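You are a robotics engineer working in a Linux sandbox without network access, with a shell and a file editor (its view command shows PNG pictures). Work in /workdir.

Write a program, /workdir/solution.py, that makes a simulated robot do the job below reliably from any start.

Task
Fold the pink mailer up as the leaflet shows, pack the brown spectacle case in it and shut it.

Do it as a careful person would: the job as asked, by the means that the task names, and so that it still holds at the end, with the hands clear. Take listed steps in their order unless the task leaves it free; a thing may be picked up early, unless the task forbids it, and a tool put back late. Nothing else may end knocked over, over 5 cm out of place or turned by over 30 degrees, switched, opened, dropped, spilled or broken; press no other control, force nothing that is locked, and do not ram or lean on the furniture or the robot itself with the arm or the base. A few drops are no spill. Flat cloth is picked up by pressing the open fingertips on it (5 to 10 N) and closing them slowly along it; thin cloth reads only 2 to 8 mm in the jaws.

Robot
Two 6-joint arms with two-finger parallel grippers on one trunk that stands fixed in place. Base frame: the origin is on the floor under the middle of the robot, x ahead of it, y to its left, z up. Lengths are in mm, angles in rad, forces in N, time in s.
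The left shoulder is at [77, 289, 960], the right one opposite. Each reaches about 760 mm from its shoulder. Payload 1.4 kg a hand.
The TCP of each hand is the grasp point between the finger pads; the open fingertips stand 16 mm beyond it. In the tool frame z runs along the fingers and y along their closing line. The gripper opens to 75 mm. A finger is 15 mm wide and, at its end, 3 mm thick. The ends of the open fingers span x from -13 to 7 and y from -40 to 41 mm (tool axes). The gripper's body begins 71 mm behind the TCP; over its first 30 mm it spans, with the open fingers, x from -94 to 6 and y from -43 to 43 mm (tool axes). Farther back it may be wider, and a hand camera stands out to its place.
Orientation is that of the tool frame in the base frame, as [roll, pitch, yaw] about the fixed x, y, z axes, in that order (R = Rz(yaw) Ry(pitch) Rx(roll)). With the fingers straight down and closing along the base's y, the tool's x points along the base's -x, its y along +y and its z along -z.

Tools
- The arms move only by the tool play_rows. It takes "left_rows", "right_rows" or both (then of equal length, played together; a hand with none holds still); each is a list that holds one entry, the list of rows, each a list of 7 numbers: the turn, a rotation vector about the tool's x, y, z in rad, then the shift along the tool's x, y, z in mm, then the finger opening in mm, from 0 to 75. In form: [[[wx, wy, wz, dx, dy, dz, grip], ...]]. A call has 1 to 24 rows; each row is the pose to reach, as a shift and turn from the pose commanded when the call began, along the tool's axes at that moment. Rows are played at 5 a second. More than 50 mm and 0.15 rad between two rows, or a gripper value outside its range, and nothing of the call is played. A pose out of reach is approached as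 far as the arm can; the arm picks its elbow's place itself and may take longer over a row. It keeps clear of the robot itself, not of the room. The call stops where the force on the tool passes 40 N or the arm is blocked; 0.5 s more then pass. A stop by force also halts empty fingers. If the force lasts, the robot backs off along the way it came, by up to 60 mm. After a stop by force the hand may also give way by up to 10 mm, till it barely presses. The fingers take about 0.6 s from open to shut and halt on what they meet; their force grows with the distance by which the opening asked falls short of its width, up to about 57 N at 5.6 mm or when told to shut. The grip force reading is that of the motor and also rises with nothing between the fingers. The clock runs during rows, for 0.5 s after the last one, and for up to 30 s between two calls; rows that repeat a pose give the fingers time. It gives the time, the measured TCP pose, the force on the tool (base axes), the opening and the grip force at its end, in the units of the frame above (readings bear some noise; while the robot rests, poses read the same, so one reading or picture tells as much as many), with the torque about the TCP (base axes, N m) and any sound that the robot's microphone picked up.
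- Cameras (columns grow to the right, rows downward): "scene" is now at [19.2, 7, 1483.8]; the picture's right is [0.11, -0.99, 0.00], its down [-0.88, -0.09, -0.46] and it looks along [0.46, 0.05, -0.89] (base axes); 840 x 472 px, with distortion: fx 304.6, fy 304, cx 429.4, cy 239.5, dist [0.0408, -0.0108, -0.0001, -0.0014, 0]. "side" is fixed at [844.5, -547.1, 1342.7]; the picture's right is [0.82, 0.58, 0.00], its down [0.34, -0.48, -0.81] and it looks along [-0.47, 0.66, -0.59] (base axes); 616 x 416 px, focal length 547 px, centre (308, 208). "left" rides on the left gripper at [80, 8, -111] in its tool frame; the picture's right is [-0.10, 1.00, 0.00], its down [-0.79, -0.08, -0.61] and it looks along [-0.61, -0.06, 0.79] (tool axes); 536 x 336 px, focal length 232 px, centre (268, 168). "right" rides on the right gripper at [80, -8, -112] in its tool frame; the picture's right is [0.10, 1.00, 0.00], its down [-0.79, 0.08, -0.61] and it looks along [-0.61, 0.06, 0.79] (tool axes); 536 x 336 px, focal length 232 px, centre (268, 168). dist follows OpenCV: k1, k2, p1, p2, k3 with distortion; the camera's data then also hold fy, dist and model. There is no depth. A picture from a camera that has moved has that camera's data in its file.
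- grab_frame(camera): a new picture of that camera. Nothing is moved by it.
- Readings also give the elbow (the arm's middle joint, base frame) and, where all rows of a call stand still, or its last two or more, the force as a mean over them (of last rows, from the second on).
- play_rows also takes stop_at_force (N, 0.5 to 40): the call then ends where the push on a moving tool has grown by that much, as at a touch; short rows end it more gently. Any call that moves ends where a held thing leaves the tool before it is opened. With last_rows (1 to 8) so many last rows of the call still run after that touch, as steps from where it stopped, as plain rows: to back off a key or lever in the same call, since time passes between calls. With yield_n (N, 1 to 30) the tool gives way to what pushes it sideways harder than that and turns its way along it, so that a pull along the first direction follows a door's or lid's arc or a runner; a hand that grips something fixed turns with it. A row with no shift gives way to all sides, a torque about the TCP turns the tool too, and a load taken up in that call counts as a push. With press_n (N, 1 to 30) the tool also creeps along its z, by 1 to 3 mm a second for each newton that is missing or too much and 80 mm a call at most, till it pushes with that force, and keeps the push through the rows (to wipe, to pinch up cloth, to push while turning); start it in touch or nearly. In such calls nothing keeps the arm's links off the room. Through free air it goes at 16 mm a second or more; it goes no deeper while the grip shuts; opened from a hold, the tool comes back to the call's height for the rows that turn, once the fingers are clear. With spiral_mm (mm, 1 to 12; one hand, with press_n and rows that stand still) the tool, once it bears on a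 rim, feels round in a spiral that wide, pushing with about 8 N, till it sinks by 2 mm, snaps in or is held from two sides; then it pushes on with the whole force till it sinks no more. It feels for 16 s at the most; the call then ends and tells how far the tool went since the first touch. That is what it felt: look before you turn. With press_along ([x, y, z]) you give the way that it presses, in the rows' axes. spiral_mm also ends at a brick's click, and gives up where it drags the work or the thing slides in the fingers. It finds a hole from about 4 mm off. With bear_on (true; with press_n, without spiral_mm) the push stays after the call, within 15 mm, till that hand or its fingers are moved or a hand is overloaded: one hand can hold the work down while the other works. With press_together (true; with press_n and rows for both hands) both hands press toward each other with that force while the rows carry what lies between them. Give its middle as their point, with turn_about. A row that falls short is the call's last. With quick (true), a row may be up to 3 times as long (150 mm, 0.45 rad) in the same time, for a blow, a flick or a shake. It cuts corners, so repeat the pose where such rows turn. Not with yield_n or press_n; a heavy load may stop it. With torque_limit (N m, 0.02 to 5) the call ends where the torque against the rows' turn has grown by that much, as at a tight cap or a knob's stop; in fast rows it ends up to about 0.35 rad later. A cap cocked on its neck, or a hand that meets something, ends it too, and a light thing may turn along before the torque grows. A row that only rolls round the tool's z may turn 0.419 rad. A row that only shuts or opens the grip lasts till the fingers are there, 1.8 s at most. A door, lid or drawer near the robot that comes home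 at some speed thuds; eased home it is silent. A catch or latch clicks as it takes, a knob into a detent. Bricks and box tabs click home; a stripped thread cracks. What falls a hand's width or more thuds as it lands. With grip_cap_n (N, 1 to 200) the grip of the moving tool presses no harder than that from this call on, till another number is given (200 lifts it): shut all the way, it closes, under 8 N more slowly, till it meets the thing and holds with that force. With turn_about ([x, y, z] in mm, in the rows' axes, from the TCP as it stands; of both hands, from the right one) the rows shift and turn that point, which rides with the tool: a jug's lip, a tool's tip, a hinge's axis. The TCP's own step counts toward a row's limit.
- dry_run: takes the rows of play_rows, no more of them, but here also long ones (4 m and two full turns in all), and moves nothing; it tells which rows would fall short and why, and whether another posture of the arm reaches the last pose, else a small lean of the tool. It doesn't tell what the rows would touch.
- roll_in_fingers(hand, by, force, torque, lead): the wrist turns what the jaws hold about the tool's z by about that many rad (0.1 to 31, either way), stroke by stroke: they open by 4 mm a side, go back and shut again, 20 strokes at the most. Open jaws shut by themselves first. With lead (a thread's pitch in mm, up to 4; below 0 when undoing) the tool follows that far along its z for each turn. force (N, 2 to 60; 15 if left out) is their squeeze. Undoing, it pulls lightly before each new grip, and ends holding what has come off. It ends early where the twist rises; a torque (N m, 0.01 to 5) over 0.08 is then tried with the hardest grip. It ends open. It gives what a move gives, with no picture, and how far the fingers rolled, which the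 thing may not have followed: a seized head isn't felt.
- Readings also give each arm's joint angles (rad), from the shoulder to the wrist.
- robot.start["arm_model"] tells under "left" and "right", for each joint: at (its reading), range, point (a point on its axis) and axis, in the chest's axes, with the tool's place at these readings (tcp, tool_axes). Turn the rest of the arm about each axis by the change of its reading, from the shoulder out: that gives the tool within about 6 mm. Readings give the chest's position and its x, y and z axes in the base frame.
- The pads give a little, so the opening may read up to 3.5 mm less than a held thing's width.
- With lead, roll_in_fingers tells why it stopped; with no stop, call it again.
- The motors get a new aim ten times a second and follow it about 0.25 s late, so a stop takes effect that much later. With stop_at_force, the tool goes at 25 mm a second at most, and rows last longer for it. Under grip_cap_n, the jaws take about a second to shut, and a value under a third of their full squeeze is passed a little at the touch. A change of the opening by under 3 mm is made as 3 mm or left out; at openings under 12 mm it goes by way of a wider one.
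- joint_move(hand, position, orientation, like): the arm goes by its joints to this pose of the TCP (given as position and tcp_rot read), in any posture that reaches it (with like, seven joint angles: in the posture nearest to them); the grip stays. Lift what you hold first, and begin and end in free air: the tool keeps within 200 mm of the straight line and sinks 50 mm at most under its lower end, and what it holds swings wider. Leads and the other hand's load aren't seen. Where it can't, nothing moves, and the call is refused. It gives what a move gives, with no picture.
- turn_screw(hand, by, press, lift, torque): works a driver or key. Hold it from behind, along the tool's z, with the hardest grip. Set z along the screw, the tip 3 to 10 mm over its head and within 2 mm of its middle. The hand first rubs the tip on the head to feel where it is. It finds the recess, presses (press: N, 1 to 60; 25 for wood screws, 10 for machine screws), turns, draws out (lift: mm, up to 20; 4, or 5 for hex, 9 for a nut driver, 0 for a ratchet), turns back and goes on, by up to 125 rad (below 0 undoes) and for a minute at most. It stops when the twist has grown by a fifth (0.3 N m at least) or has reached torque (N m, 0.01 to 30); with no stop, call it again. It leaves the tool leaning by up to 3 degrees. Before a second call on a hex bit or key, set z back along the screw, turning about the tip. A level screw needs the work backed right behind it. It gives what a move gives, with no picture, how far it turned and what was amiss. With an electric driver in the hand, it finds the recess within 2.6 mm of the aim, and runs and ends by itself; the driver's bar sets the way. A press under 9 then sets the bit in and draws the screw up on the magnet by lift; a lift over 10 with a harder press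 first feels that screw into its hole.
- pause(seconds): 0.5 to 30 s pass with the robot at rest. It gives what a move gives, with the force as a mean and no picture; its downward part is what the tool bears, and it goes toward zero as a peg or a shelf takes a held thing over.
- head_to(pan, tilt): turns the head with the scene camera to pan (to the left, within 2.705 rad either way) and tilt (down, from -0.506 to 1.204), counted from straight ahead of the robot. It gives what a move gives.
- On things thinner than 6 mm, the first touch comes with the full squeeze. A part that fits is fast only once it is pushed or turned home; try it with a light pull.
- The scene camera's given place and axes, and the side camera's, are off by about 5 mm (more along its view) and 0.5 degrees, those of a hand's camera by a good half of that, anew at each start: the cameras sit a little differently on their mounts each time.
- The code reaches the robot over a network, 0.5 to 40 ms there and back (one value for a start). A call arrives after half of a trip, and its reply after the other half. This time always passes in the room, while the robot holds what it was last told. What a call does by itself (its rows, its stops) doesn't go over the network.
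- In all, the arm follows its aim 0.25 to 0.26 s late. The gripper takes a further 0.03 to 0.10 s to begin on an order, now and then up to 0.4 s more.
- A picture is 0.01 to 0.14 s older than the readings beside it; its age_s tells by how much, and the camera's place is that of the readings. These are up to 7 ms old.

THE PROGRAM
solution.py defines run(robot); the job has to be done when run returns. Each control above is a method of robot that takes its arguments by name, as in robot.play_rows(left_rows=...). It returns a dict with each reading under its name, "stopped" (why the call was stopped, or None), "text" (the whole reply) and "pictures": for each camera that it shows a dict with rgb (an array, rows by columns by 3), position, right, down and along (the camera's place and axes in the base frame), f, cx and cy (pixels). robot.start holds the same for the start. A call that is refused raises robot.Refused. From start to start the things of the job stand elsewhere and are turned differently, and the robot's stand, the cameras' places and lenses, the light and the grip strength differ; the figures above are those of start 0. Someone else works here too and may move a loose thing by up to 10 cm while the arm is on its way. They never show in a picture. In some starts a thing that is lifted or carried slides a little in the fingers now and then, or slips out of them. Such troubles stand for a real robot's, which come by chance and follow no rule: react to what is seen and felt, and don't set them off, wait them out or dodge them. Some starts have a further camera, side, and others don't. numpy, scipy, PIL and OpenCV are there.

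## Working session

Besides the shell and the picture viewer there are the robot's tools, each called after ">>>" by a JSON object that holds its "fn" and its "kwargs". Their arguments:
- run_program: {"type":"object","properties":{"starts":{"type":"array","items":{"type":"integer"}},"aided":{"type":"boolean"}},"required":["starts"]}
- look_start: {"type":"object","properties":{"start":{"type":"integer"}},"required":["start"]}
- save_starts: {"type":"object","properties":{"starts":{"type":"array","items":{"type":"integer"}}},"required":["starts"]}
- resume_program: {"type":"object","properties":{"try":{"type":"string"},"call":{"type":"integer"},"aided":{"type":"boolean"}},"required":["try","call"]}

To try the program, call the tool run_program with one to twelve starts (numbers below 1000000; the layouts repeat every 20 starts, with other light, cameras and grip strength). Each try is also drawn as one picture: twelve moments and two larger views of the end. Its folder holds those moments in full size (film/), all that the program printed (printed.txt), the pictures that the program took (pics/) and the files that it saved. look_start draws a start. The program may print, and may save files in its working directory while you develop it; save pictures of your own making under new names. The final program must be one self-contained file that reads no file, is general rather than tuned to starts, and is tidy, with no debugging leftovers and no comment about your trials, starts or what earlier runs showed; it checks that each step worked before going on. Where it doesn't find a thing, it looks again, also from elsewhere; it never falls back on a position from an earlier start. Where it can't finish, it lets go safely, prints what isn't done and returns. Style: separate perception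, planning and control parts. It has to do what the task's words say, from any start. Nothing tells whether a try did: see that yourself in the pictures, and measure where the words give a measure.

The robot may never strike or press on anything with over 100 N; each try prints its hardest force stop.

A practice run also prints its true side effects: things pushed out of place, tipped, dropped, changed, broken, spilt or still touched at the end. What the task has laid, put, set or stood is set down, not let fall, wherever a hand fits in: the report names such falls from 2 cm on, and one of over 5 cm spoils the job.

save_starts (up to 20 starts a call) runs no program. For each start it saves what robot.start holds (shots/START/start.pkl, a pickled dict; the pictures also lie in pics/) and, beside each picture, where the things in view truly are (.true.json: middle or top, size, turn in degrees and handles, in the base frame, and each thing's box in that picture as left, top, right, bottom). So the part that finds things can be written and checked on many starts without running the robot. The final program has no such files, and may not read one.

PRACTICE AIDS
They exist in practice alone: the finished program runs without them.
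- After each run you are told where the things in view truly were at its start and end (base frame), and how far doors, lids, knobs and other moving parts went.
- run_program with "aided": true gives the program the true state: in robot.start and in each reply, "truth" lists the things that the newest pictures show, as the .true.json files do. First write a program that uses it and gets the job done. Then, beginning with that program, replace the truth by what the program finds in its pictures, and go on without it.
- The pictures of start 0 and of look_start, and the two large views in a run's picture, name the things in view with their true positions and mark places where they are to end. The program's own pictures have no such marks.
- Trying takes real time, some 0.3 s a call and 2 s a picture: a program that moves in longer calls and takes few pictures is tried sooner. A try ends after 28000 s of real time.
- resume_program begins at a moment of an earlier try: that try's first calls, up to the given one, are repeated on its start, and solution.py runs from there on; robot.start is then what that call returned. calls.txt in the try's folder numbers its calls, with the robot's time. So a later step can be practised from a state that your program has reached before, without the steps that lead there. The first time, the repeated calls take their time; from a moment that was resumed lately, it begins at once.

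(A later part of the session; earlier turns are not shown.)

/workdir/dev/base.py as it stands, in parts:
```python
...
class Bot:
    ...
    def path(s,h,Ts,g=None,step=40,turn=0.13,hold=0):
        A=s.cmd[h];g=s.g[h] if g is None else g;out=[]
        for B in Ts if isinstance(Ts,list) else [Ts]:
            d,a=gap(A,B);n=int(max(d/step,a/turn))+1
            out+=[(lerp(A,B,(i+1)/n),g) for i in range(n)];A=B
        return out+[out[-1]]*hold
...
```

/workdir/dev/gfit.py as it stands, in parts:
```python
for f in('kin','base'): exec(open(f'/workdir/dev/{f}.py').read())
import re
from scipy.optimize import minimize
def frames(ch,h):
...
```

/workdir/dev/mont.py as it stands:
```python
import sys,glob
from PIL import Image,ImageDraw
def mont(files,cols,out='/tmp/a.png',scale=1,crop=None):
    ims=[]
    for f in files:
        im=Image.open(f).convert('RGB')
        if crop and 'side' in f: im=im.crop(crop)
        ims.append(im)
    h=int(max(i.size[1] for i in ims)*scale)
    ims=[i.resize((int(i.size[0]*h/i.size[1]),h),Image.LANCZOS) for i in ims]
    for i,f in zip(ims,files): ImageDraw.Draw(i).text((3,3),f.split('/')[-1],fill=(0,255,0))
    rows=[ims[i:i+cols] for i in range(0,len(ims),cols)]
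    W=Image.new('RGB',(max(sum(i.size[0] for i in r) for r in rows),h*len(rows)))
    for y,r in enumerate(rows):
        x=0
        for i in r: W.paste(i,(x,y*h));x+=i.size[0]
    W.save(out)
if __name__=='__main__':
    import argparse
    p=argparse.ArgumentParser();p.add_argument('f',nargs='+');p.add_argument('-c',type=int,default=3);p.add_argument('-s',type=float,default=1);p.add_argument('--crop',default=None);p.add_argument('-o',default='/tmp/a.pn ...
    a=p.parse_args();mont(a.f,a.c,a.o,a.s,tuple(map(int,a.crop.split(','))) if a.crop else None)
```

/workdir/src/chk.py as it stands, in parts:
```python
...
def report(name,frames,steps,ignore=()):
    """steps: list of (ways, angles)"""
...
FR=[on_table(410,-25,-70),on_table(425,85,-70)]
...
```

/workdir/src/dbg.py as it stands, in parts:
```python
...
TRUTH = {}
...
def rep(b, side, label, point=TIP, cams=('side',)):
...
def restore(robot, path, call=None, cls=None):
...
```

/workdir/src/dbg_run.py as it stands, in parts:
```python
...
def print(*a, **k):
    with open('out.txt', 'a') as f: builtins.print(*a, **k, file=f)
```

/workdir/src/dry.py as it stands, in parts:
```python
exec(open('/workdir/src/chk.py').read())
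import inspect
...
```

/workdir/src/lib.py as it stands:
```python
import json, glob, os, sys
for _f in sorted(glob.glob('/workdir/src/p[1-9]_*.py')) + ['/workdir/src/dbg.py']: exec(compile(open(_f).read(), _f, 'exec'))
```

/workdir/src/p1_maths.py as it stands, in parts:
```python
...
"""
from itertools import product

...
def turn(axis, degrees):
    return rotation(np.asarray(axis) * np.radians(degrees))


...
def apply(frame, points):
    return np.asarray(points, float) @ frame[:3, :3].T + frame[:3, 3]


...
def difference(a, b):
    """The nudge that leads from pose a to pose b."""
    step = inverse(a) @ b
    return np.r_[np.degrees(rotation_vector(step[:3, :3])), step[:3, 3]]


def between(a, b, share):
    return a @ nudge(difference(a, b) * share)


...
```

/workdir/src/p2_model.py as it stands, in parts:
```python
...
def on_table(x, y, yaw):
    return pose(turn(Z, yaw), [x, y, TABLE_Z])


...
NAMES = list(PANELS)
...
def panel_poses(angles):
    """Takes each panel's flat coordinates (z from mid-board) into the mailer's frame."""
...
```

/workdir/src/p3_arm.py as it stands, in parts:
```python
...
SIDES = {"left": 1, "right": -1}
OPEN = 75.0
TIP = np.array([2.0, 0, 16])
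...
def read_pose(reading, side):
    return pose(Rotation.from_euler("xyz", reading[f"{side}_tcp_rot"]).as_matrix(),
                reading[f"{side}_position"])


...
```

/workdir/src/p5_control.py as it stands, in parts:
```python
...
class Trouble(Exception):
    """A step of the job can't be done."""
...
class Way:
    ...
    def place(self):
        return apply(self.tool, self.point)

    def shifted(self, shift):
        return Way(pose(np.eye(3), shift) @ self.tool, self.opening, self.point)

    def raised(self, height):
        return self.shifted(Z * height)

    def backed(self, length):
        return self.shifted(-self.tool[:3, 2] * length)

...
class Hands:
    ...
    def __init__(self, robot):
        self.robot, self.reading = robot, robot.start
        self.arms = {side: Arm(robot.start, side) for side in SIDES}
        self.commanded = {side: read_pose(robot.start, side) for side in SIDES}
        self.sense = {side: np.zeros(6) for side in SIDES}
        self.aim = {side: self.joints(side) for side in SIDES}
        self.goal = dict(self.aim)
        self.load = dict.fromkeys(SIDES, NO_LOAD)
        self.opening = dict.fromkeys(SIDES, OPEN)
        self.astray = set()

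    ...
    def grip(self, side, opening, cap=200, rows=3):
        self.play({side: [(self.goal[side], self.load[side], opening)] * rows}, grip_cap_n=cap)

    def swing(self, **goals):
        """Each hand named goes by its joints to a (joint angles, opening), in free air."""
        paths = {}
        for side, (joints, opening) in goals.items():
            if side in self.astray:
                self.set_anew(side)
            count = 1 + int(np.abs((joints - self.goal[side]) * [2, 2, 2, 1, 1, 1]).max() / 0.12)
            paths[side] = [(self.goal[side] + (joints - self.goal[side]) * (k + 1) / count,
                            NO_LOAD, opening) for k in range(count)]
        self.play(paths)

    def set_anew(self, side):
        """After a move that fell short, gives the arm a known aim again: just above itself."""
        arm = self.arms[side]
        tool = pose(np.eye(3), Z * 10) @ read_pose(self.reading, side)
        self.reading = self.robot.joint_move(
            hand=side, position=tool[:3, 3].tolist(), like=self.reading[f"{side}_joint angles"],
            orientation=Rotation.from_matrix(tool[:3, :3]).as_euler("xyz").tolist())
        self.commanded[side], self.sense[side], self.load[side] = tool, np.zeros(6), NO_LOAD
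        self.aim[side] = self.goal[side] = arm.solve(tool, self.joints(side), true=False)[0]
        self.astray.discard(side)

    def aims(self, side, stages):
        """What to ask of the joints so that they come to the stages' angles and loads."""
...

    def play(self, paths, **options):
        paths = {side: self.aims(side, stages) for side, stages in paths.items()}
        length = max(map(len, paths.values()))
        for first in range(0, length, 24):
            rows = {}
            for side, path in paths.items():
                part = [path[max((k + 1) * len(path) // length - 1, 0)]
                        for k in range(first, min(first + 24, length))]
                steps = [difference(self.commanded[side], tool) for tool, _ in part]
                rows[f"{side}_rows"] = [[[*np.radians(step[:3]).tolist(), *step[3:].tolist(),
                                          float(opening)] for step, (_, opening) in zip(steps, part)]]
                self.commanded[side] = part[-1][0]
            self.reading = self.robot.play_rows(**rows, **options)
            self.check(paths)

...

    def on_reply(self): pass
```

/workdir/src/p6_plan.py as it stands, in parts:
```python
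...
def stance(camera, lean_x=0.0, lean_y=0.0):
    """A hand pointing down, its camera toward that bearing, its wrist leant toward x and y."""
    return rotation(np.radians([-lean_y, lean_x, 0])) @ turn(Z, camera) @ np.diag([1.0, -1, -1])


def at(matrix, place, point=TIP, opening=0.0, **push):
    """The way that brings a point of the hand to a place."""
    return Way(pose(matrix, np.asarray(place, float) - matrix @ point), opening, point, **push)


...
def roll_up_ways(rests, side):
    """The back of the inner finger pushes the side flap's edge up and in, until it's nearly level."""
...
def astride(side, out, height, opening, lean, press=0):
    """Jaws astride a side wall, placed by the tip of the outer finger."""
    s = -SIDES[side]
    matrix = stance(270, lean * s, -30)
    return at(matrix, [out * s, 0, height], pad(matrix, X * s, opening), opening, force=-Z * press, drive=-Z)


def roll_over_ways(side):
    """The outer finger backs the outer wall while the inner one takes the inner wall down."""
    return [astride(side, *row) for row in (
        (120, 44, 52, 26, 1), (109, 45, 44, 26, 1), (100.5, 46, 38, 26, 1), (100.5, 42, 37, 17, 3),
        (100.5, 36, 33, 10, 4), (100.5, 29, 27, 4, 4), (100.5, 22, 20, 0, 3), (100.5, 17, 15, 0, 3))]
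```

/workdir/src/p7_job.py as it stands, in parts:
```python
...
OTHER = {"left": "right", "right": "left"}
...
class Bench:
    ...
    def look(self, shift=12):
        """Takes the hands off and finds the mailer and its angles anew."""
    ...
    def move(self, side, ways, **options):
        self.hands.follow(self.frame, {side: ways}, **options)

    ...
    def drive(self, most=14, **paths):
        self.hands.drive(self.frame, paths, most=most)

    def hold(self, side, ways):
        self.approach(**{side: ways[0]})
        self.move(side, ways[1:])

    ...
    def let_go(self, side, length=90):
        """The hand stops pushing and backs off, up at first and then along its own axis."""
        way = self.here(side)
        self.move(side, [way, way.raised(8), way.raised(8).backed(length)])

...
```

```bash
cd /workdir; python3 dev/mont.py runs/037_start0/pics/474_side.png runs/037_start0/pics/471_left.png runs/037_start0/pics/472_right.png runs/037_start0/pics/473_scene.png -c 2 -s 1 --crop 130,30,560,400
```

```text
(no output)
```

View /tmp/a.png

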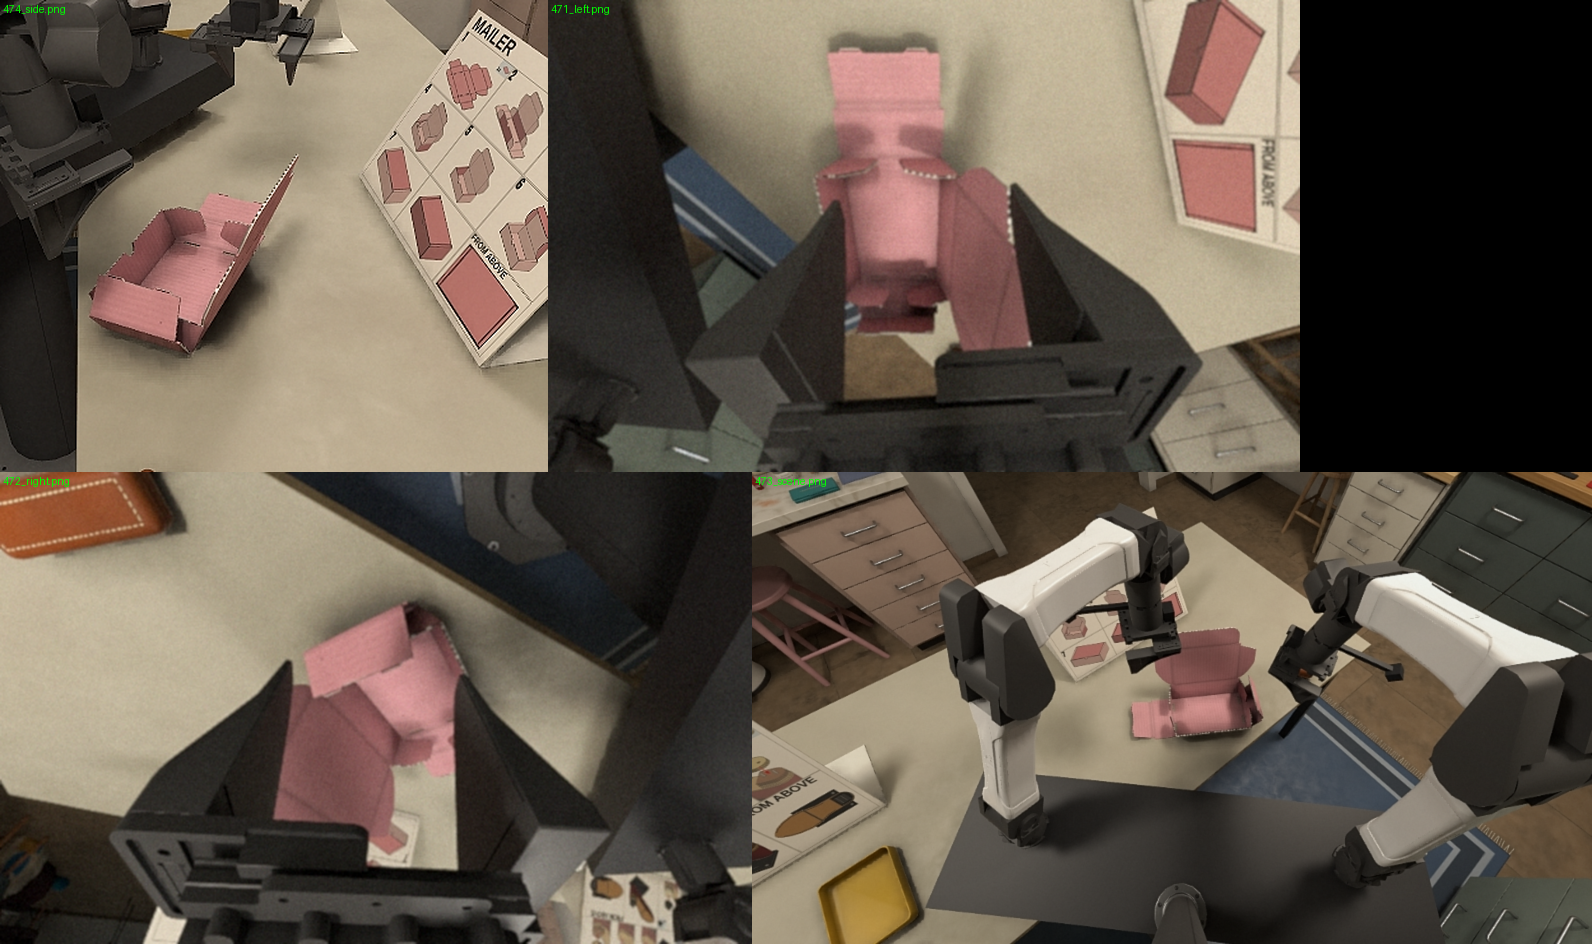

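```bash
cd /workdir/src; cat >> p6_plan.py <<'E'


def pinning(rests, side, press=10):
    """The flat sides of both fingers come down on a side's two ears, which draws their walls upright."""
    s, ways = -SIDES[side], []
    matrix = stance(90 - 90 * s, 52 * s)
    for share in (0, 0.5, 1):
        poses = panel_poses({**rests, **{wall: rests[wall] + (90 - rests[wall]) * share
                                         for wall in ("front", "back")}})
        front, back = (apply(poses[NAMES.index(f"{side} {wall} ear")], [139 * s, 97 * t, 0])
                       for wall, t in (("front", -1), ("back", 1)))
        ways.append(at(matrix, (front + back) / 2, np.array([8, 0, 2.0]), back[1] - front[1] - 11,
                       force=-Z * press * (0.6 + 0.4 * share), drive=-Z))
    return [ways[0].shifted([40 * s, 0, 80]), ways[0].raised(20), ways[0].raised(3), *ways]
E
cat > x_b.py <<'E'
def run(robot):
    b = restore(robot, '/workdir/runs/037_start0/s13.pkl')
    try:
        TRUTH['verbose'] = 1
        side = 'right'; bench = b
        rests, out = dict(bench.angles), -X * SIDES[side]
        pin = pinning(rests, 'left')
        bench.hold('left', pin[:3])
        rep(b, 'left', 'above', pin[0].point)
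        for w in pin[3:]:
            bench.move('left', [w], step=4)
            rep(b, 'left', 'pin', pin[0].point)
        up, over = roll_up_ways(rests, side), roll_over_ways(side)
        up = up[-5:]
        beside = up[0].shifted(out * 12)
        bench.hold(side, [beside.raised(60), beside.raised(15), beside])
        bench.drive(**{side: up})
        rep(bench, side, 'level', cams=('side',))
        bench.drive(5, **{side: over})
        rep(bench, side, 'down', cams=('side',))
        for cap in (12, 25, 40):
            bench.hands.grip(side, 0, cap, 6)
            rep(bench, side, 'squeeze', cams=('side',))
        bench.hands.grip(side, 45)
        here = bench.here(side)
        bench.move(side, [here, here.raised(70), here.raised(70).backed(50)])
        bench.let_go(OTHER[side])
        bench.look()
    except Trouble as e: print('TROUBLE', e)
E
cat > /tmp/e7.py <<'E'
exec(open('/workdir/src/lib.py').read())
R={**dict.fromkeys(NAMES[1:],0),'front':67,'back':71,'lid':0,'left inner':17,'right inner':60,'right outer':58,**{f'{s} {p} ear':82 for s in SIDES for p in ('front','back')}}
for w in pinning(R,'left'): print(w.place().round(0),round(w.opening))
for w in roll_up_ways(R,'right'): print(apply(w.tool,TIP).round(0),w.place().round(0),w.force.round(1),w.drive.round(1))
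E
python3 /tmp/e7.py; ./mk x_b.py
```

```text
[-141.   -2.  135.] 50
[-101.   -2.   75.] 50
[-101.   -2.   58.] 50
[-101.   -2.   55.] 50
[-101.   -1.   49.] 31
[-101.    0.   42.] 15
[149.  -0.  77.] [117.   0.  77.] [0. 0. 0.] [-0.9  0.  -0.5]
[147.   0.  76.] [115.   0.  77.] [-0.   0.  -0.2] [-0.9  0.  -0.5]
[146.   0.  75.] [113.   0.  76.] [-0.1  0.  -0.4] [-0.8  0.  -0.6]
[144.   0.  73.] [112.   0.  76.] [-0.1  0.  -0.5] [-0.8  0.  -0.6]
[143.   1.  72.] [111.   0.  75.] [-0.1  0.  -0.6] [-0.8  0.  -0.6]
[142.   1.  70.] [110.   0.  74.] [-0.1  0.  -0.6] [-0.8  0.  -0.7]
[141.   2.  68.] [110.   0.  74.] [-0.1  0.  -0.6] [-0.8  0.  -0.7]
[141.   2.  66.] [110.   0.  74.] [-0.1  0.  -0.6] [-0.8  0.  -0.7]
[140.   3.  63.] [110.   0.  74.] [-0.1  0.  -0.6] [-0.8  0.  -0.7]
[136.   4.  61.] [106.   0.  74.] [-0.2  0.  -0.6] [-0.7  0.  -0.7]
[122.   4.  60.] [93.  0. 74.] [-0.4  0.  -0.5] [-0.5  0.  -0.8]
[109.   4.  57.] [80.  0. 70.] [-0.7  0.  -0.5] [-0.3  0.  -0.9]
```

>>> {"fn": "resume_program", "kwargs": {"try": "037_start0", "call": 417, "aided": true}}

```text
start 0: the program ran to its end; ended at 690 s after 25 calls; force stops 0; side effects: sale mailer right side is still touched; sale mailer right inner is still touched; sale mailer left front ear is still touched; picture: runs/039_start0/film.png
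truly, at the start (base frame, mm): pink mailer middle [401.0, 27.0, 741.0], turned -80.0 degrees; brown spectacle case middle [606.0, -123.0, 756.0], turned -175.0 degrees; pink mailer inside top [405.0, 28.0, 743.0], turned -80.0 degrees; pink mailer left front ear middle [301.0, 131.0, 741.0], turned to -0.0 degrees (shut 90.0, open 0.0); pink mailer left outer wall middle [380.0, 149.0, 741.0], turned to -0.0 degrees (shut 90.0, open 0.0); pink mailer front wall middle [321.0, 13.0, 741.0], turned to 0.0 degrees (shut 90.0, open 0.0); pink mailer left wall top middle [375.0, 178.0, 741.0], turned to 0.0 degrees (shut 90.0, open 0.0); pink mailer left inner wall middle [370.0, 206.0, 741.0], turned to 0.0 degrees (shut 90.0, open 0.0); pink mailer right front ear middle [342.0, -105.0, 741.0], turned to -0.0 degrees (shut 90.0, open 0.0); pink mailer left back ear middle [460.0, 159.0, 741.0], turned to 0.0 degrees (shut 90.0, open 0.0); pink mailer right wall top middle [428.0, -123.0, 741.0], turned to 0.0 degrees (shut 90.0, open 0.0); pink mailer right outer wall middle [423.0, -95.0, 741.0], turned to -0.0 degrees (shut 90.0, open 0.0); pink mailer back wall middle [482.0, 41.0, 741.0], turned to -0.0 degrees (shut 90.0, open 0.0); pink mailer right inner wall middle [433.0, -151.0, 741.0], turned to 0.0 degrees (shut 90.0, open 0.0); pink mailer left lid wing middle [544.0, 159.0, 741.0], turned to 0.0 degrees (shut 90.0, open 0.0); pink mailer right back ear middle [501.0, -77.0, 741.0], turned to 0.0 degrees (shut 90.0, open 0.0)
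truly, at the end (base frame, mm): pink mailer middle [403.0, -31.0, 741.0], turned -74.0 degrees; brown spectacle case middle [620.0, -301.0, 756.0], turned 173.0 degrees; pink mailer inside top [407.0, -30.0, 743.0], turned -74.0 degrees; pink mailer right wall top middle [429.0, -124.0, 796.0], turned to 21.4 degrees (shut 90.0, open 0.0); pink mailer right inner wall middle [425.0, -110.0, 778.0], turned to 126.1 degrees (shut 90.0, open 0.0); pink mailer right outer wall middle [429.0, -126.0, 767.0], turned to 90.4 degrees (shut 90.0, open 0.0); pink mailer right front ear middle [395.0, -132.0, 768.0], turned to 90.0 degrees (shut 90.0, open 0.0); pink mailer left front ear middle [338.0, 61.0, 768.0], turned to 62.2 degrees (shut 90.0, open 0.0); pink mailer left back ear middle [412.0, 76.0, 770.0], turned to 75.2 degrees (shut 90.0, open 0.0); pink mailer left outer wall middle [370.0, 88.0, 742.0], turned to 0.1 degrees (shut 90.0, open 0.0); pink mailer right back ear middle [464.0, -113.0, 770.0], turned to 89.9 degrees (shut 90.0, open 0.0); pink mailer left wall top middle [362.0, 116.0, 742.0], turned to -0.5 degrees (shut 90.0, open 0.0); pink mailer left inner wall middle [354.0, 142.0, 749.0], turned to 16.9 degrees (shut 90.0, open 0.0); pink mailer left lid wing middle [449.0, 91.0, 847.0], turned to -0.4 degrees (shut 90.0, open 0.0); pink mailer right lid wing middle [506.0, -112.0, 847.0], turned to 0.0 degrees (shut 90.0, open 0.0); pink mailer front wall middle [346.0, -47.0, 767.0], turned to 83.6 degrees (shut 90.0, open 0.0)
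truly, parts that move: pink mailer left front ear turns from 90 (shut) to 0 (open) degrees: -0 at the start, -0 to 80.3 on the way, 62.2 at the end; pink mailer left outer wall turns from 90 (shut) to 0 (open) degrees: -0 at the start, -0 to 0.1 on the way, 0.1 at the end; pink mailer front wall turns from 90 (shut) to 0 (open) degrees: 0 at the start, 0 to 92.4 on the way, 83.6 at the end; pink mailer left wall top turns from 90 (shut) to 0 (open) degrees: 0 at the start, -0.5 to 0 on the way, -0.5 at the end; pink mailer left inner wall turns from 90 (shut) to 0 (open) degrees: 0 at the start, 0 to 16.9 on the way, 16.9 at the end; pink mailer right front ear turns from 90 (shut) to 0 (open) degrees: -0 at the start, -0 to 121.1 on the way, 90 at the end; pink mailer left back ear turns from 90 (shut) to 0 (open) degrees: 0 at the start, 0 to 82.3 on the way, 75.2 at the end; pink mailer right wall top turns from 90 (shut) to 0 (open) degrees: 0 at the start, -8.1 to 21.4 on the way, 21.4 at the end
```

```bash
cd /workdir; cat runs/039_start0/out.txt; ls runs/039_start0/pics/*.png; python3 dev/mont.py runs/039_start0/pics/*side.png -c 4 -s 1 --crop 130,30,560,400
```

```text
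above   l t670 tip [-103.   -4.   56.] err [-1. -3. -2.] rot 1 f [-0. -0.  1.] w50/0N box [ 0. -1.  0.] LI=17 LFE=80 RI=60 RFE=83 LBE=82 RO=58 front=67 RBE=80 back=71
pin     l t671 tip [-105.   -5.   52.] err [-3. -3. -3.] rot 1 f [-0.  0.  9.] w50/0N box [ 0. -1.  0.] LI=17 LFE=80 RI=60 RFE=83 LBE=82 RO=58 front=69 RBE=80 back=71
pin     l t672 tip [-106.   -5.   46.] err [-4. -4. -3.] rot 1 f [-2. -0. 11.] w30/0N box [ 0. -1.  0.] LI=17 LFE=79 RI=60 RFE=83 LBE=82 RO=58 front=76 RBE=80 back=73
pin     l t673 tip [-113.   -9.   33.] err [-11.  -9.  -9.] rot 4 f [-4. -1. 13.] w14/0N box [ 2.  0. -2.] LI=17 LFE=66 RI=60 RFE=88 LBE=78 RO=57 front=91 RBE=80 back=77
  r [112.  -1.  72.] err [ 2. -1. -3.] F1-0 box [ 3.  0. -2.] LFE=64 RI=62 LBE=77 RO=63 RBE=81
  r [111.  -2.  72.] err [ 1. -2. -3.] F1-0 box [ 3.  0. -2.] 
  r [109.  -0.  71.] err [ 3. -0. -3.] F1-0 box [ 3.  1. -1.] LFE=62 RI=66 LBE=75 RO=65 front=92 RBE=83 lid=2
  r [94. -1. 70.] err [ 2. -1. -4.] F1-1 box [ 3.  1. -1.] RI=69 RO=75 RBE=86 lid=1
  r [78.  0. 70.] err [-2.  0. -0.] F1-1 box [ 3.  1. -1.] RO=85 RBE=88
level   r t682 tip [108.   4.  57.] err [-2.  0. -0.] rot 0 f [ 1. -0.  0.] w60/0N box [ 3.  1. -1.] LI=17 LFE=62 RI=69 RFE=89 LBE=75 RT=2 RO=85 front=92 RBE=88 back=78
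  r [122.   3.  45.] err [2. 3. 1.] F1+0 box [ 3.  1. -1.] RI=74 RT=4 RO=86
  r [110.   1.  43.] err [ 1.  1. -2.] F1-0 box [ 3.  1. -1.] RI=80 RT=5 RO=89 RBE=89
  r [102.  -0.  44.] err [ 2. -0. -2.] F1-1 box [ 3.  1. -1.] RI=82 RO=90
  r [102.  -2.  39.] err [ 2. -2. -3.] F3-1 box [ 3.  1. -1.] RI=96 RT=8
  r [102.  -2.  35.] err [ 2. -2. -1.] F4-2 box [ 3.  1. -1.] RI=112 RT=10
  r [102.  -1.  30.] err [ 2. -1.  1.] F4-1 box [ 3.  1. -1.] RI=129 RT=11
  !! t690 ['stopped in row 2 (right hand): the held thing left the tool; the commanded pose is now the measured one']
TROUBLE stopped in row 2 (right hand): the held thing left the tool; the commanded pose is now the measured one
runs/039_start0/pics/475_side.png
runs/039_start0/pics/480_side.png
runs/039_start0/pics/482_side.png
runs/039_start0/pics/484_side.png
runs/039_start0/pics/486_side.png
runs/039_start0/pics/494_side.png
```

View /tmp/a.png

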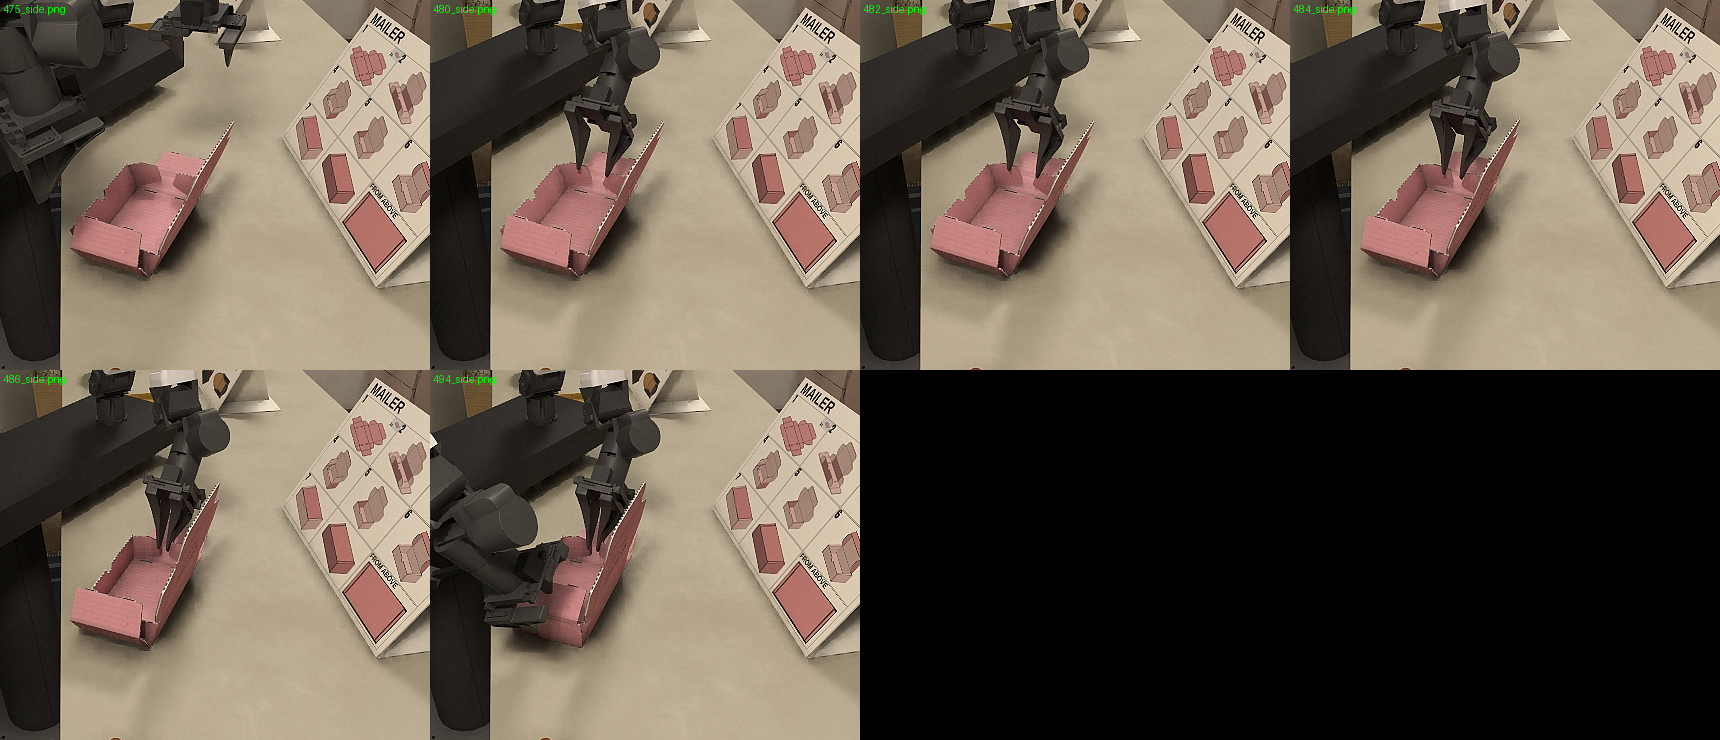

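```bash
cd /workdir/src; python3 - <<'E'
import re
s=open('p5_control.py').read()
a=s.index('    def play(self, paths, **options):'); b=s.index('    def on_reply(self)')
s=s[:a]+'''    def row(self, side, tool, opening):
        step = difference(self.commanded[side], tool)
        return [*np.radians(step[:3]).tolist(), *step[3:].tolist(), float(opening)]

    def play(self, paths, **options):
        """Plays the stages, going on when a flap leaves the jaws and giving up at any other stop."""
        paths = {side: self.aims(side, stages) for side, stages in paths.items()}
        length = max(map(len, paths.values()))
        queue = [{side: path[max((k + 1) * len(path) // length - 1, 0)] for side, path in paths.items()}
                 for k in range(length)]
        while queue:
            batch = queue[:24]
            rows = {f"{side}_rows": [[self.row(side, *step[side]) for step in batch]] for side in paths}
            self.reading = self.robot.play_rows(**rows, **options)
            self.on_reply()
            stop = self.reading["stopped"]
            if stop and "left the tool" in stop:
                self.commanded.update({side: read_pose(self.reading, side) for side in paths})
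                self.unsure.update(paths)
                row = re.search(r"row (\\d+)", stop)
                queue = queue[int(row[1]) - 1 if row else 0:]
                queue.insert(0, {side: (between(self.commanded[side], tool, 0.5), opening)
                                 for side, (tool, opening) in queue[0].items()})
            elif stop or "out of reach" in self.reading["text"]:
                self.astray.update(paths)
                raise Trouble(stop or "a hand fell short of its place")
            else:
                self.commanded.update({side: tool for side, (tool, _) in batch[-1].items()})
                queue = queue[24:]

'''+s[b:]
s=s.replace("self.astray = set()","self.astray, self.unsure = set(), set()")
s=s.replace("            if side in self.astray:\n","            if side in self.astray | self.unsure:\n")
s=s.replace("        self.astray.discard(side)\n","        self.astray.discard(side)\n        self.unsure.discard(side)\n")
open('p5_control.py','w').write(s)
s=open('p1_maths.py').read().replace("from itertools import product","import re\nfrom itertools import product");open('p1_maths.py','w').write(s)
s=open('p6_plan.py').read()
s=s.replace("[139 * s, 97 * t, 0]","[132 * s, 100 * t, 0]").replace("def pinning(rests, side, press=10)","def pinning(rests, side, press=9)")
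s=s.replace("""        ways.append(at(matrix, (front + back) / 2, np.array([8, 0, 2.0]), back[1] - front[1] - 11,""","""        ways.append(at(matrix, (front + back) / 2 - X * s * 4 * share, np.array([8, 0, 2.0]),
                       min(back[1] - front[1] - 11, OPEN),""")
open('p6_plan.py','w').write(s)
E
python3 /tmp/e7.py | head -6; ./mk x_b.py
```

```text
[-140.   -2.  135.] 65
[-100.   -2.   75.] 65
[-100.   -2.   58.] 65
[-100.   -2.   55.] 65
[-98.  -1.  51.] 46
[-96.   0.  45.] 29
```

>>> {"fn": "resume_program", "kwargs": {"try": "037_start0", "call": 417, "aided": true}}

```text
start 0: the program ran to its end; ended at 709 s after 41 calls; force stops 0; side effects: none; picture: runs/040_start0/film.png
truly, at the start (base frame, mm): pink mailer middle [401.0, 27.0, 741.0], turned -80.0 degrees; brown spectacle case middle [606.0, -123.0, 756.0], turned -175.0 degrees; pink mailer inside top [405.0, 28.0, 743.0], turned -80.0 degrees; pink mailer left front ear middle [301.0, 131.0, 741.0], turned to -0.0 degrees (shut 90.0, open 0.0); pink mailer left outer wall middle [380.0, 149.0, 741.0], turned to -0.0 degrees (shut 90.0, open 0.0); pink mailer front wall middle [321.0, 13.0, 741.0], turned to 0.0 degrees (shut 90.0, open 0.0); pink mailer left wall top middle [375.0, 178.0, 741.0], turned to 0.0 degrees (shut 90.0, open 0.0); pink mailer left inner wall middle [370.0, 206.0, 741.0], turned to 0.0 degrees (shut 90.0, open 0.0); pink mailer right front ear middle [342.0, -105.0, 741.0], turned to -0.0 degrees (shut 90.0, open 0.0); pink mailer left back ear middle [460.0, 159.0, 741.0], turned to 0.0 degrees (shut 90.0, open 0.0); pink mailer right wall top middle [428.0, -123.0, 741.0], turned to 0.0 degrees (shut 90.0, open 0.0); pink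 mailer right outer wall middle [423.0, -95.0, 741.0], turned to -0.0 degrees (shut 90.0, open 0.0); pink mailer back wall middle [482.0, 41.0, 741.0], turned to -0.0 degrees (shut 90.0, open 0.0); pink mailer right inner wall middle [433.0, -151.0, 741.0], turned to 0.0 degrees (shut 90.0, open 0.0); pink mailer left lid wing middle [544.0, 159.0, 741.0], turned to 0.0 degrees (shut 90.0, open 0.0); pink mailer right back ear middle [501.0, -77.0, 741.0], turned to 0.0 degrees (shut 90.0, open 0.0)
truly, at the end (base frame, mm): pink mailer middle [376.0, -29.0, 741.0], turned -75.0 degrees; brown spectacle case middle [620.0, -301.0, 756.0], turned 173.0 degrees; pink mailer inside top [380.0, -28.0, 743.0], turned -75.0 degrees; pink mailer left lid wing middle [437.0, 96.0, 843.0], turned to -0.4 degrees (shut 90.0, open 0.0); pink mailer right inner wall middle [407.0, -144.0, 801.0], turned to 72.1 degrees (shut 90.0, open 0.0); pink mailer right wall top middle [411.0, -160.0, 781.0], turned to 19.3 degrees (shut 90.0, open 0.0); pink mailer tuck flap middle [488.0, 0.0, 915.0], turned to -0.0 degrees (shut 90.0, open 0.0); pink mailer right lid wing middle [491.0, -108.0, 843.0], turned to 0.0 degrees (shut 90.0, open 0.0); pink mailer right front ear middle [365.0, -134.0, 771.0], turned to 82.7 degrees (shut 90.0, open 0.0); pink mailer right outer wall middle [406.0, -142.0, 760.0], turned to 45.9 degrees (shut 90.0, open 0.0); pink mailer right back ear middle [441.0, -114.0, 772.0], turned to 80.5 degrees (shut 90.0, open 0.0); pink mailer lid middle [464.0, -6.0, 842.0], turned to -0.7 degrees (shut 90.0, open 0.0); pink mailer left back ear middle [391.0, 84.0, 771.0], turned to 63.6 degrees (shut 90.0, open 0.0); pink mailer left inner wall middle [330.0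, 144.0, 753.0], turned to 17.6 degrees (shut 90.0, open 0.0); pink mailer left front ear middle [309.0, 63.0, 770.0], turned to 62.5 degrees (shut 90.0, open 0.0); pink mailer left wall top middle [337.0, 118.0, 744.0], turned to 1.1 degrees (shut 90.0, open 0.0)
truly, parts that move: pink mailer left front ear turns from 90 (shut) to 0 (open) degrees: -0 at the start, -0 to 81.7 on the way, 62.5 at the end; pink mailer left outer wall turns from 90 (shut) to 0 (open) degrees: -0 at the start, -0 to 15.3 on the way, 3.4 at the end; pink mailer front wall turns from 90 (shut) to 0 (open) degrees: 0 at the start, 0 to 86 on the way, 76.9 at the end; pink mailer left wall top turns from 90 (shut) to 0 (open) degrees: 0 at the start, -0.5 to 1.2 on the way, 1.1 at the end; pink mailer left inner wall turns from 90 (shut) to 0 (open) degrees: 0 at the start, 0 to 17.6 on the way, 17.6 at the end; pink mailer right front ear turns from 90 (shut) to 0 (open) degrees: -0 at the start, -0 to 90.1 on the way, 82.7 at the end; pink mailer left back ear turns from 90 (shut) to 0 (open) degrees: 0 at the start, 0 to 81.8 on the way, 63.6 at the end; pink mailer right wall top turns from 90 (shut) to 0 (open) degrees: 0 at the start, 0 to 55.8 on the way, 19.3 at the end
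```

```bash
cd /workdir; cat > last <<'E'
#!/bin/sh
d=$(ls -d /workdir/runs/* | tail -1); echo $d; cat $d/out.txt; tail -5 $d/printed.txt 2>/dev/null
E
chmod +x last; ./last
```

```text
/workdir/runs/040_start0
above   l t670 tip [-101.   -4.   57.] err [-0. -3. -1.] rot 0 f [-1. -1.  1.] w65/0N box [ 0. -1.  0.] LI=17 LFE=80 RI=60 RFE=83 LBE=82 RO=58 front=67 RBE=80 back=71
pin     l t671 tip [-103.   -5.   53.] err [-3. -3. -2.] rot 1 f [-1. -0.  7.] w65/0N box [ 0. -1.  0.] LI=17 LFE=80 RI=60 RFE=83 LBE=82 RO=58 front=68 RBE=80 back=71
pin     l t672 tip [-102.   -4.   47.] err [-4. -3. -3.] rot 1 f [-2. -1.  8.] w46/0N box [ 0. -1.  0.] LI=17 LFE=81 RI=60 RFE=83 LBE=81 RO=58 front=75 RBE=80 back=74
pin     l t673 tip [-101.   -4.   42.] err [-4. -3. -3.] rot 2 f [-1. -1. 11.] w28/0N box [ 0. -1.  0.] LI=17 LFE=82 RI=60 RFE=83 LBE=81 RO=58 front=80 RBE=80 back=78
  r [111.  -1.  72.] err [ 1. -1. -3.] F1-0 box [ 0. -1.  0.] RI=62 RO=62
  r [112.  -1.  73.] err [ 2. -1. -2.] F1-0 box [ 0. -1.  0.] 
  r [108.  -1.  71.] err [ 2. -1. -3.] F1-0 box [ 0. -1.  0.] RI=66 RO=63
  r [94. -1. 71.] err [ 1. -1. -2.] F1-1 box [ 0. -1.  0.] RI=68 RFE=85 RO=73 RBE=85
  r [78.  0. 70.] err [-2.  0. -1.] F1-1 box [ 0. -1.  0.] RFE=88 RO=84 RBE=88 lid=0
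level   r t682 tip [107.   4.  56.] err [-2.  0. -1.] rot 0 f [ 0. -0.  2.] w60/0N box [ 0. -1.  0.] LI=17 LFE=82 RI=68 RFE=88 LBE=81 RT=2 RO=84 front=80 RBE=88 back=77
  r [122.   4.  45.] err [2. 4. 1.] F1+0 box [ 0. -1.  0.] RI=73 RT=4 RO=86
  r [111.   2.  45.] err [ 2.  2. -0.] F1+0 box [ 0. -1.  0.] RI=79 RT=5 RO=88
  r [102.   1.  44.] err [ 1.  1. -2.] F1-0 box [ 0. -1.  0.] RI=82 RT=6 RO=89
  r [102.  -1.  39.] err [ 2. -1. -3.] F3-1 box [ 0. -1.  0.] RI=96 RFE=90 RT=8 RO=90 RBE=90
  r [100.  -1.  33.] err [-1. -1. -3.] F4-2 box [ 0. -1.  0.] RI=116 RT=9
  r [100.  -1.  30.] err [-1. -1.  1.] F4-1 box [ 0. -1.  0.] RI=128 RT=11
  r [98. -0. 30.] err [-2. -0.  8.] F3+0 box [ 0. -1.  0.] RI=125 LBE=80 RT=24 front=81
  r [98. -1. 29.] err [-2. -1. 12.] F3+3 box [ 0. -1.  1.] LFE=80 LBE=77 RT=32 front=83 back=79
down    r t691 tip [91. -1. 30.] err [-2. -1. 13.] rot 1 f [ 1. -5. 16.] w16/16N box [ 0. -1.  1.] LI=17 LFE=80 RI=125 RFE=90 LBE=77 RT=33 RO=90 front=83 RBE=90 back=79
squeeze r t692 tip [91. -1. 28.] err [-2. -1. 11.] rot 1 f [ 1. -4. 13.] w15/8N box [ 0. -1.  1.] LI=17 LFE=79 RI=124 RFE=90 LBE=74 RT=39 RO=90 front=84 RBE=90 back=79
squeeze r t694 tip [93. -1. 26.] err [-0. -1.  9.] rot 0 f [ 1. -6. 10.] w10/22N box [ 0. -1.  1.] LI=17 LFE=80 RI=124 RFE=90 LBE=72 RT=50 RO=90 front=85 RBE=90 back=81
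squeeze r t696 tip [94. -1. 25.] err [ 1. -1.  8.] rot 0 f [ 1. -4. 11.] w8/30N box [ 0. -1.  1.] LI=17 LFE=80 RI=122 RFE=90 LBE=72 RT=56 RO=91 front=85 RBE=90 back=81
LOOK14 call 458 t708 at 388,-20,-73 moved [  2.  -3. -26.] vs [-0.  2. -1.] 0.84 LI=18 LFE=62 LO=3 RI=72 RFE=83 LBE=64 RT=19 RO=46 front=76 RBE=80 back=72
```

```bash
cd /workdir/src; python3 - <<'E'
s=open('p6_plan.py').read()
s=s.replace("    matrix = stance(270, lean * s, -30)\n    return at(matrix, [out * s","    matrix = turn(Y, lean * s) @ stance(270, 0, -28)\n    return at(matrix, [out * s")
a=s.index('def roll_over_ways'); b=s.index('def pinning')
s=s[:a]+'''def roll_over_ways(side):
    """The outer finger backs the outer wall while the inner one lays the inner wall level."""
    return [astride(side, *row) for row in (
        (120, 44, 52, 26, 1), (109, 45, 44, 30, 1), (100.5, 44, 38, 38, 1), (100, 38, 33, 48, 2))]


def crimp_ways(side):
    """The inner finger's pad presses the wall's top strip over."""
    return [astride(side, *row) for row in (
        (100, 33, 29, 57, 3), (100, 30, 29, 57, 10), (100, 29, 29, 57, 17), (100, 27, 29, 57, 23),
        (100, 27, 29, 57, 23), (100, 29, 29, 57, 3))]


def roll_down_ways(side):
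    return [astride(side, *row) for row in (
        (100.5, 33, 32, 35, 3), (100.5, 33, 32, 15, 3), (100.5, 28, 27, 4, 3), (100.5, 24, 24, 0, 3))]


'''+s[b:]
s=s.replace("def pinning(rests, side, press=9)","def pinning(rests, side, press=12)").replace("for share in (0, 0.5, 1):","for share in (0, 0.4, 0.8, 1.2):").replace("press * (0.6 + 0.4 * share)","press * (0.55 + 0.38 * share)")
open('p6_plan.py','w').write(s)
s=open('x_b.py').read()
s=s.replace("""        bench.drive(5, **{side: over})
""","""        bench.drive(5, **{side: over})
        rep(bench, side, 'over', cams=('side',))
        for w in crimp_ways(side):
            bench.move(side, [w]); rep(bench, side, 'crimp', w.point, cams=('side',))
        bench.drive(5, **{side: roll_down_ways(side)})
""").replace("""        bench.hands.grip(side, 45)
""","""        bench.hands.grip(side, 14); rep(bench, side, 'ease')
        bench.hands.grip(side, 45); rep(bench, side, 'open')
""").replace("            rep(b, 'left', 'pin', pin[0].point)","        rep(b, 'left', 'pin', pin[0].point)").replace("        rep(b, 'left', 'above', pin[0].point)\n","")
open('x_b.py','w').write(s)
E
cat > /tmp/e8.py <<'E'
exec(open('/workdir/src/chk.py').read())
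FR[:]=[on_table(412,-20,-74),on_table(428,90,-68)]
R={**dict.fromkeys(NAMES[1:],0),'front':86,'back':86,'lid':0,**{f'{s} {p} ear':88 for s in SIDES for p in ('front','back')}}
for side in SIDES:
    A={**R,side+' outer':90,side+' top':30,side+' inner':90}
    p=pinning(R,OTHER[side])[-1]
    report(side,FR,[({side:w,OTHER[side]:p},A) for w in roll_over_ways(side)+crimp_ways(side)+roll_down_ways(side)],[side+' '+k for k in ('outer','top','inner')]+[f'{s} {p} ear' for s in SIDES for p in ('front','back')])
E
python3 /tmp/e8.py; ./mk x_b.py
```

```text
== left
  (412,-20,-74) llim=15@7 lbeam=4@7 rlim=21@0 rtab=25@0 l:lid=6@13 l:left wing=6@12
  (428,90,-68) llim=11@4 lbeam=11@7 rtab=25@0 l:lid=6@13 l:left wing=6@12
== right
  (412,-20,-74) ltab=25@0 r:lid=6@13 r:right wing=6@12
  (428,90,-68) ltab=25@0 r:lid=6@13 r:right wing=6@12
```

>>> {"fn": "resume_program", "kwargs": {"try": "037_start0", "call": 417, "aided": true}}

```text
start 0: the program ran to its end; ended at 719 s after 55 calls; force stops 0; side effects: none; picture: runs/041_start0/film.png
truly, at the start (base frame, mm): pink mailer middle [401.0, 27.0, 741.0], turned -80.0 degrees; brown spectacle case middle [606.0, -123.0, 756.0], turned -175.0 degrees; pink mailer inside top [405.0, 28.0, 743.0], turned -80.0 degrees; pink mailer left front ear middle [301.0, 131.0, 741.0], turned to -0.0 degrees (shut 90.0, open 0.0); pink mailer left outer wall middle [380.0, 149.0, 741.0], turned to -0.0 degrees (shut 90.0, open 0.0); pink mailer front wall middle [321.0, 13.0, 741.0], turned to 0.0 degrees (shut 90.0, open 0.0); pink mailer left wall top middle [375.0, 178.0, 741.0], turned to 0.0 degrees (shut 90.0, open 0.0); pink mailer left inner wall middle [370.0, 206.0, 741.0], turned to 0.0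 degrees (shut 90.0, open 0.0); pink mailer right front ear middle [342.0, -105.0, 741.0], turned to -0.0 degrees (shut 90.0, open 0.0); pink mailer left back ear middle [460.0, 159.0, 741.0], turned to 0.0 degrees (shut 90.0, open 0.0); pink mailer right wall top middle [428.0, -123.0, 741.0], turned to 0.0 degrees (shut 90.0, open 0.0); pink mailer right outer wall middle [423.0, -95.0, 741.0], turned to -0.0 degrees (shut 90.0, open 0.0); pink mailer back wall middle [482.0, 41.0, 741.0], turned to -0.0 degrees (shut 90.0, open 0.0); pink mailer right inner wall middle [433.0, -151.0, 741.0], turned to 0.0 degrees (shut 90.0, open 0.0); pink mailer left lid wing middle [544.0, 159.0, 741.0], turned to 0.0 degrees (shut 90.0, open 0.0); pink mailer right back ear middle [501.0, -77.0, 741.0], turned to 0.0 degrees (shut 90.0, open 0.0)
truly, at the end (base frame, mm): pink mailer middle [402.0, -27.0, 741.0], turned -77.0 degrees; brown spectacle case middle [620.0, -301.0, 756.0], turned 173.0 degrees; pink mailer inside top [406.0, -26.0, 743.0], turned -77.0 degrees; pink mailer left lid wing middle [457.0, 94.0, 846.0], turned to -0.4 degrees (shut 90.0, open 0.0); pink mailer right inner wall middle [426.0, -128.0, 801.0], turned to 76.9 degrees (shut 90.0, open 0.0); pink mailer right wall top middle [431.0, -150.0, 788.0], turned to 23.1 degrees (shut 90.0, open 0.0); pink mailer right lid wing middle [505.0, -112.0, 846.0], turned to 0.0 degrees (shut 90.0, open 0.0); pink mailer tuck flap middle [498.0, -5.0, 919.0], turned to -0.0 degrees (shut 90.0, open 0.0); pink mailer right front ear middle [388.0, -131.0, 770.0], turned to 82.8 degrees (shut 90.0, open 0.0); pink mailer right outer wall middle [428.0, -136.0, 763.0], turned to 57.6 degrees (shut 90.0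, open 0.0); pink mailer right back ear middle [462.0, -115.0, 770.0], turned to 80.5 degrees (shut 90.0, open 0.0); pink mailer left back ear middle [417.0, 78.0, 770.0], turned to 81.0 degrees (shut 90.0, open 0.0); pink mailer lid middle [481.0, -9.0, 845.0], turned to -0.5 degrees (shut 90.0, open 0.0); pink mailer left inner wall middle [362.0, 148.0, 749.0], turned to 16.9 degrees (shut 90.0, open 0.0); pink mailer left front ear middle [344.0, 61.0, 770.0], turned to 80.3 degrees (shut 90.0, open 0.0); pink mailer left wall top middle [368.0, 122.0, 742.0], turned to -0.5 degrees (shut 90.0, open 0.0)
truly, parts that move: pink mailer left front ear turns from 90 (shut) to 0 (open) degrees: -0 at the start, -0 to 85.2 on the way, 80.3 at the end; pink mailer left outer wall turns from 90 (shut) to 0 (open) degrees: -0 at the start, -0 to 0.3 on the way, 0.3 at the end; pink mailer front wall turns from 90 (shut) to 0 (open) degrees: 0 at the start, 0 to 85.2 on the way, 85.2 at the end; pink mailer left wall top turns from 90 (shut) to 0 (open) degrees: 0 at the start, -0.5 to 0 on the way, -0.5 at the end; pink mailer left inner wall turns from 90 (shut) to 0 (open) degrees: 0 at the start, 0 to 16.9 on the way, 16.9 at the end; pink mailer right front ear turns from 90 (shut) to 0 (open) degrees: -0 at the start, -0 to 90.1 on the way, 82.8 at the end; pink mailer left back ear turns from 90 (shut) to 0 (open) degrees: 0 at the start, 0 to 84.1 on the way, 81 at the end; pink mailer right wall top turns from 90 (shut) to 0 (open) degrees: 0 at the start, 0 to 51.9 on the way, 23.1 at the end
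```

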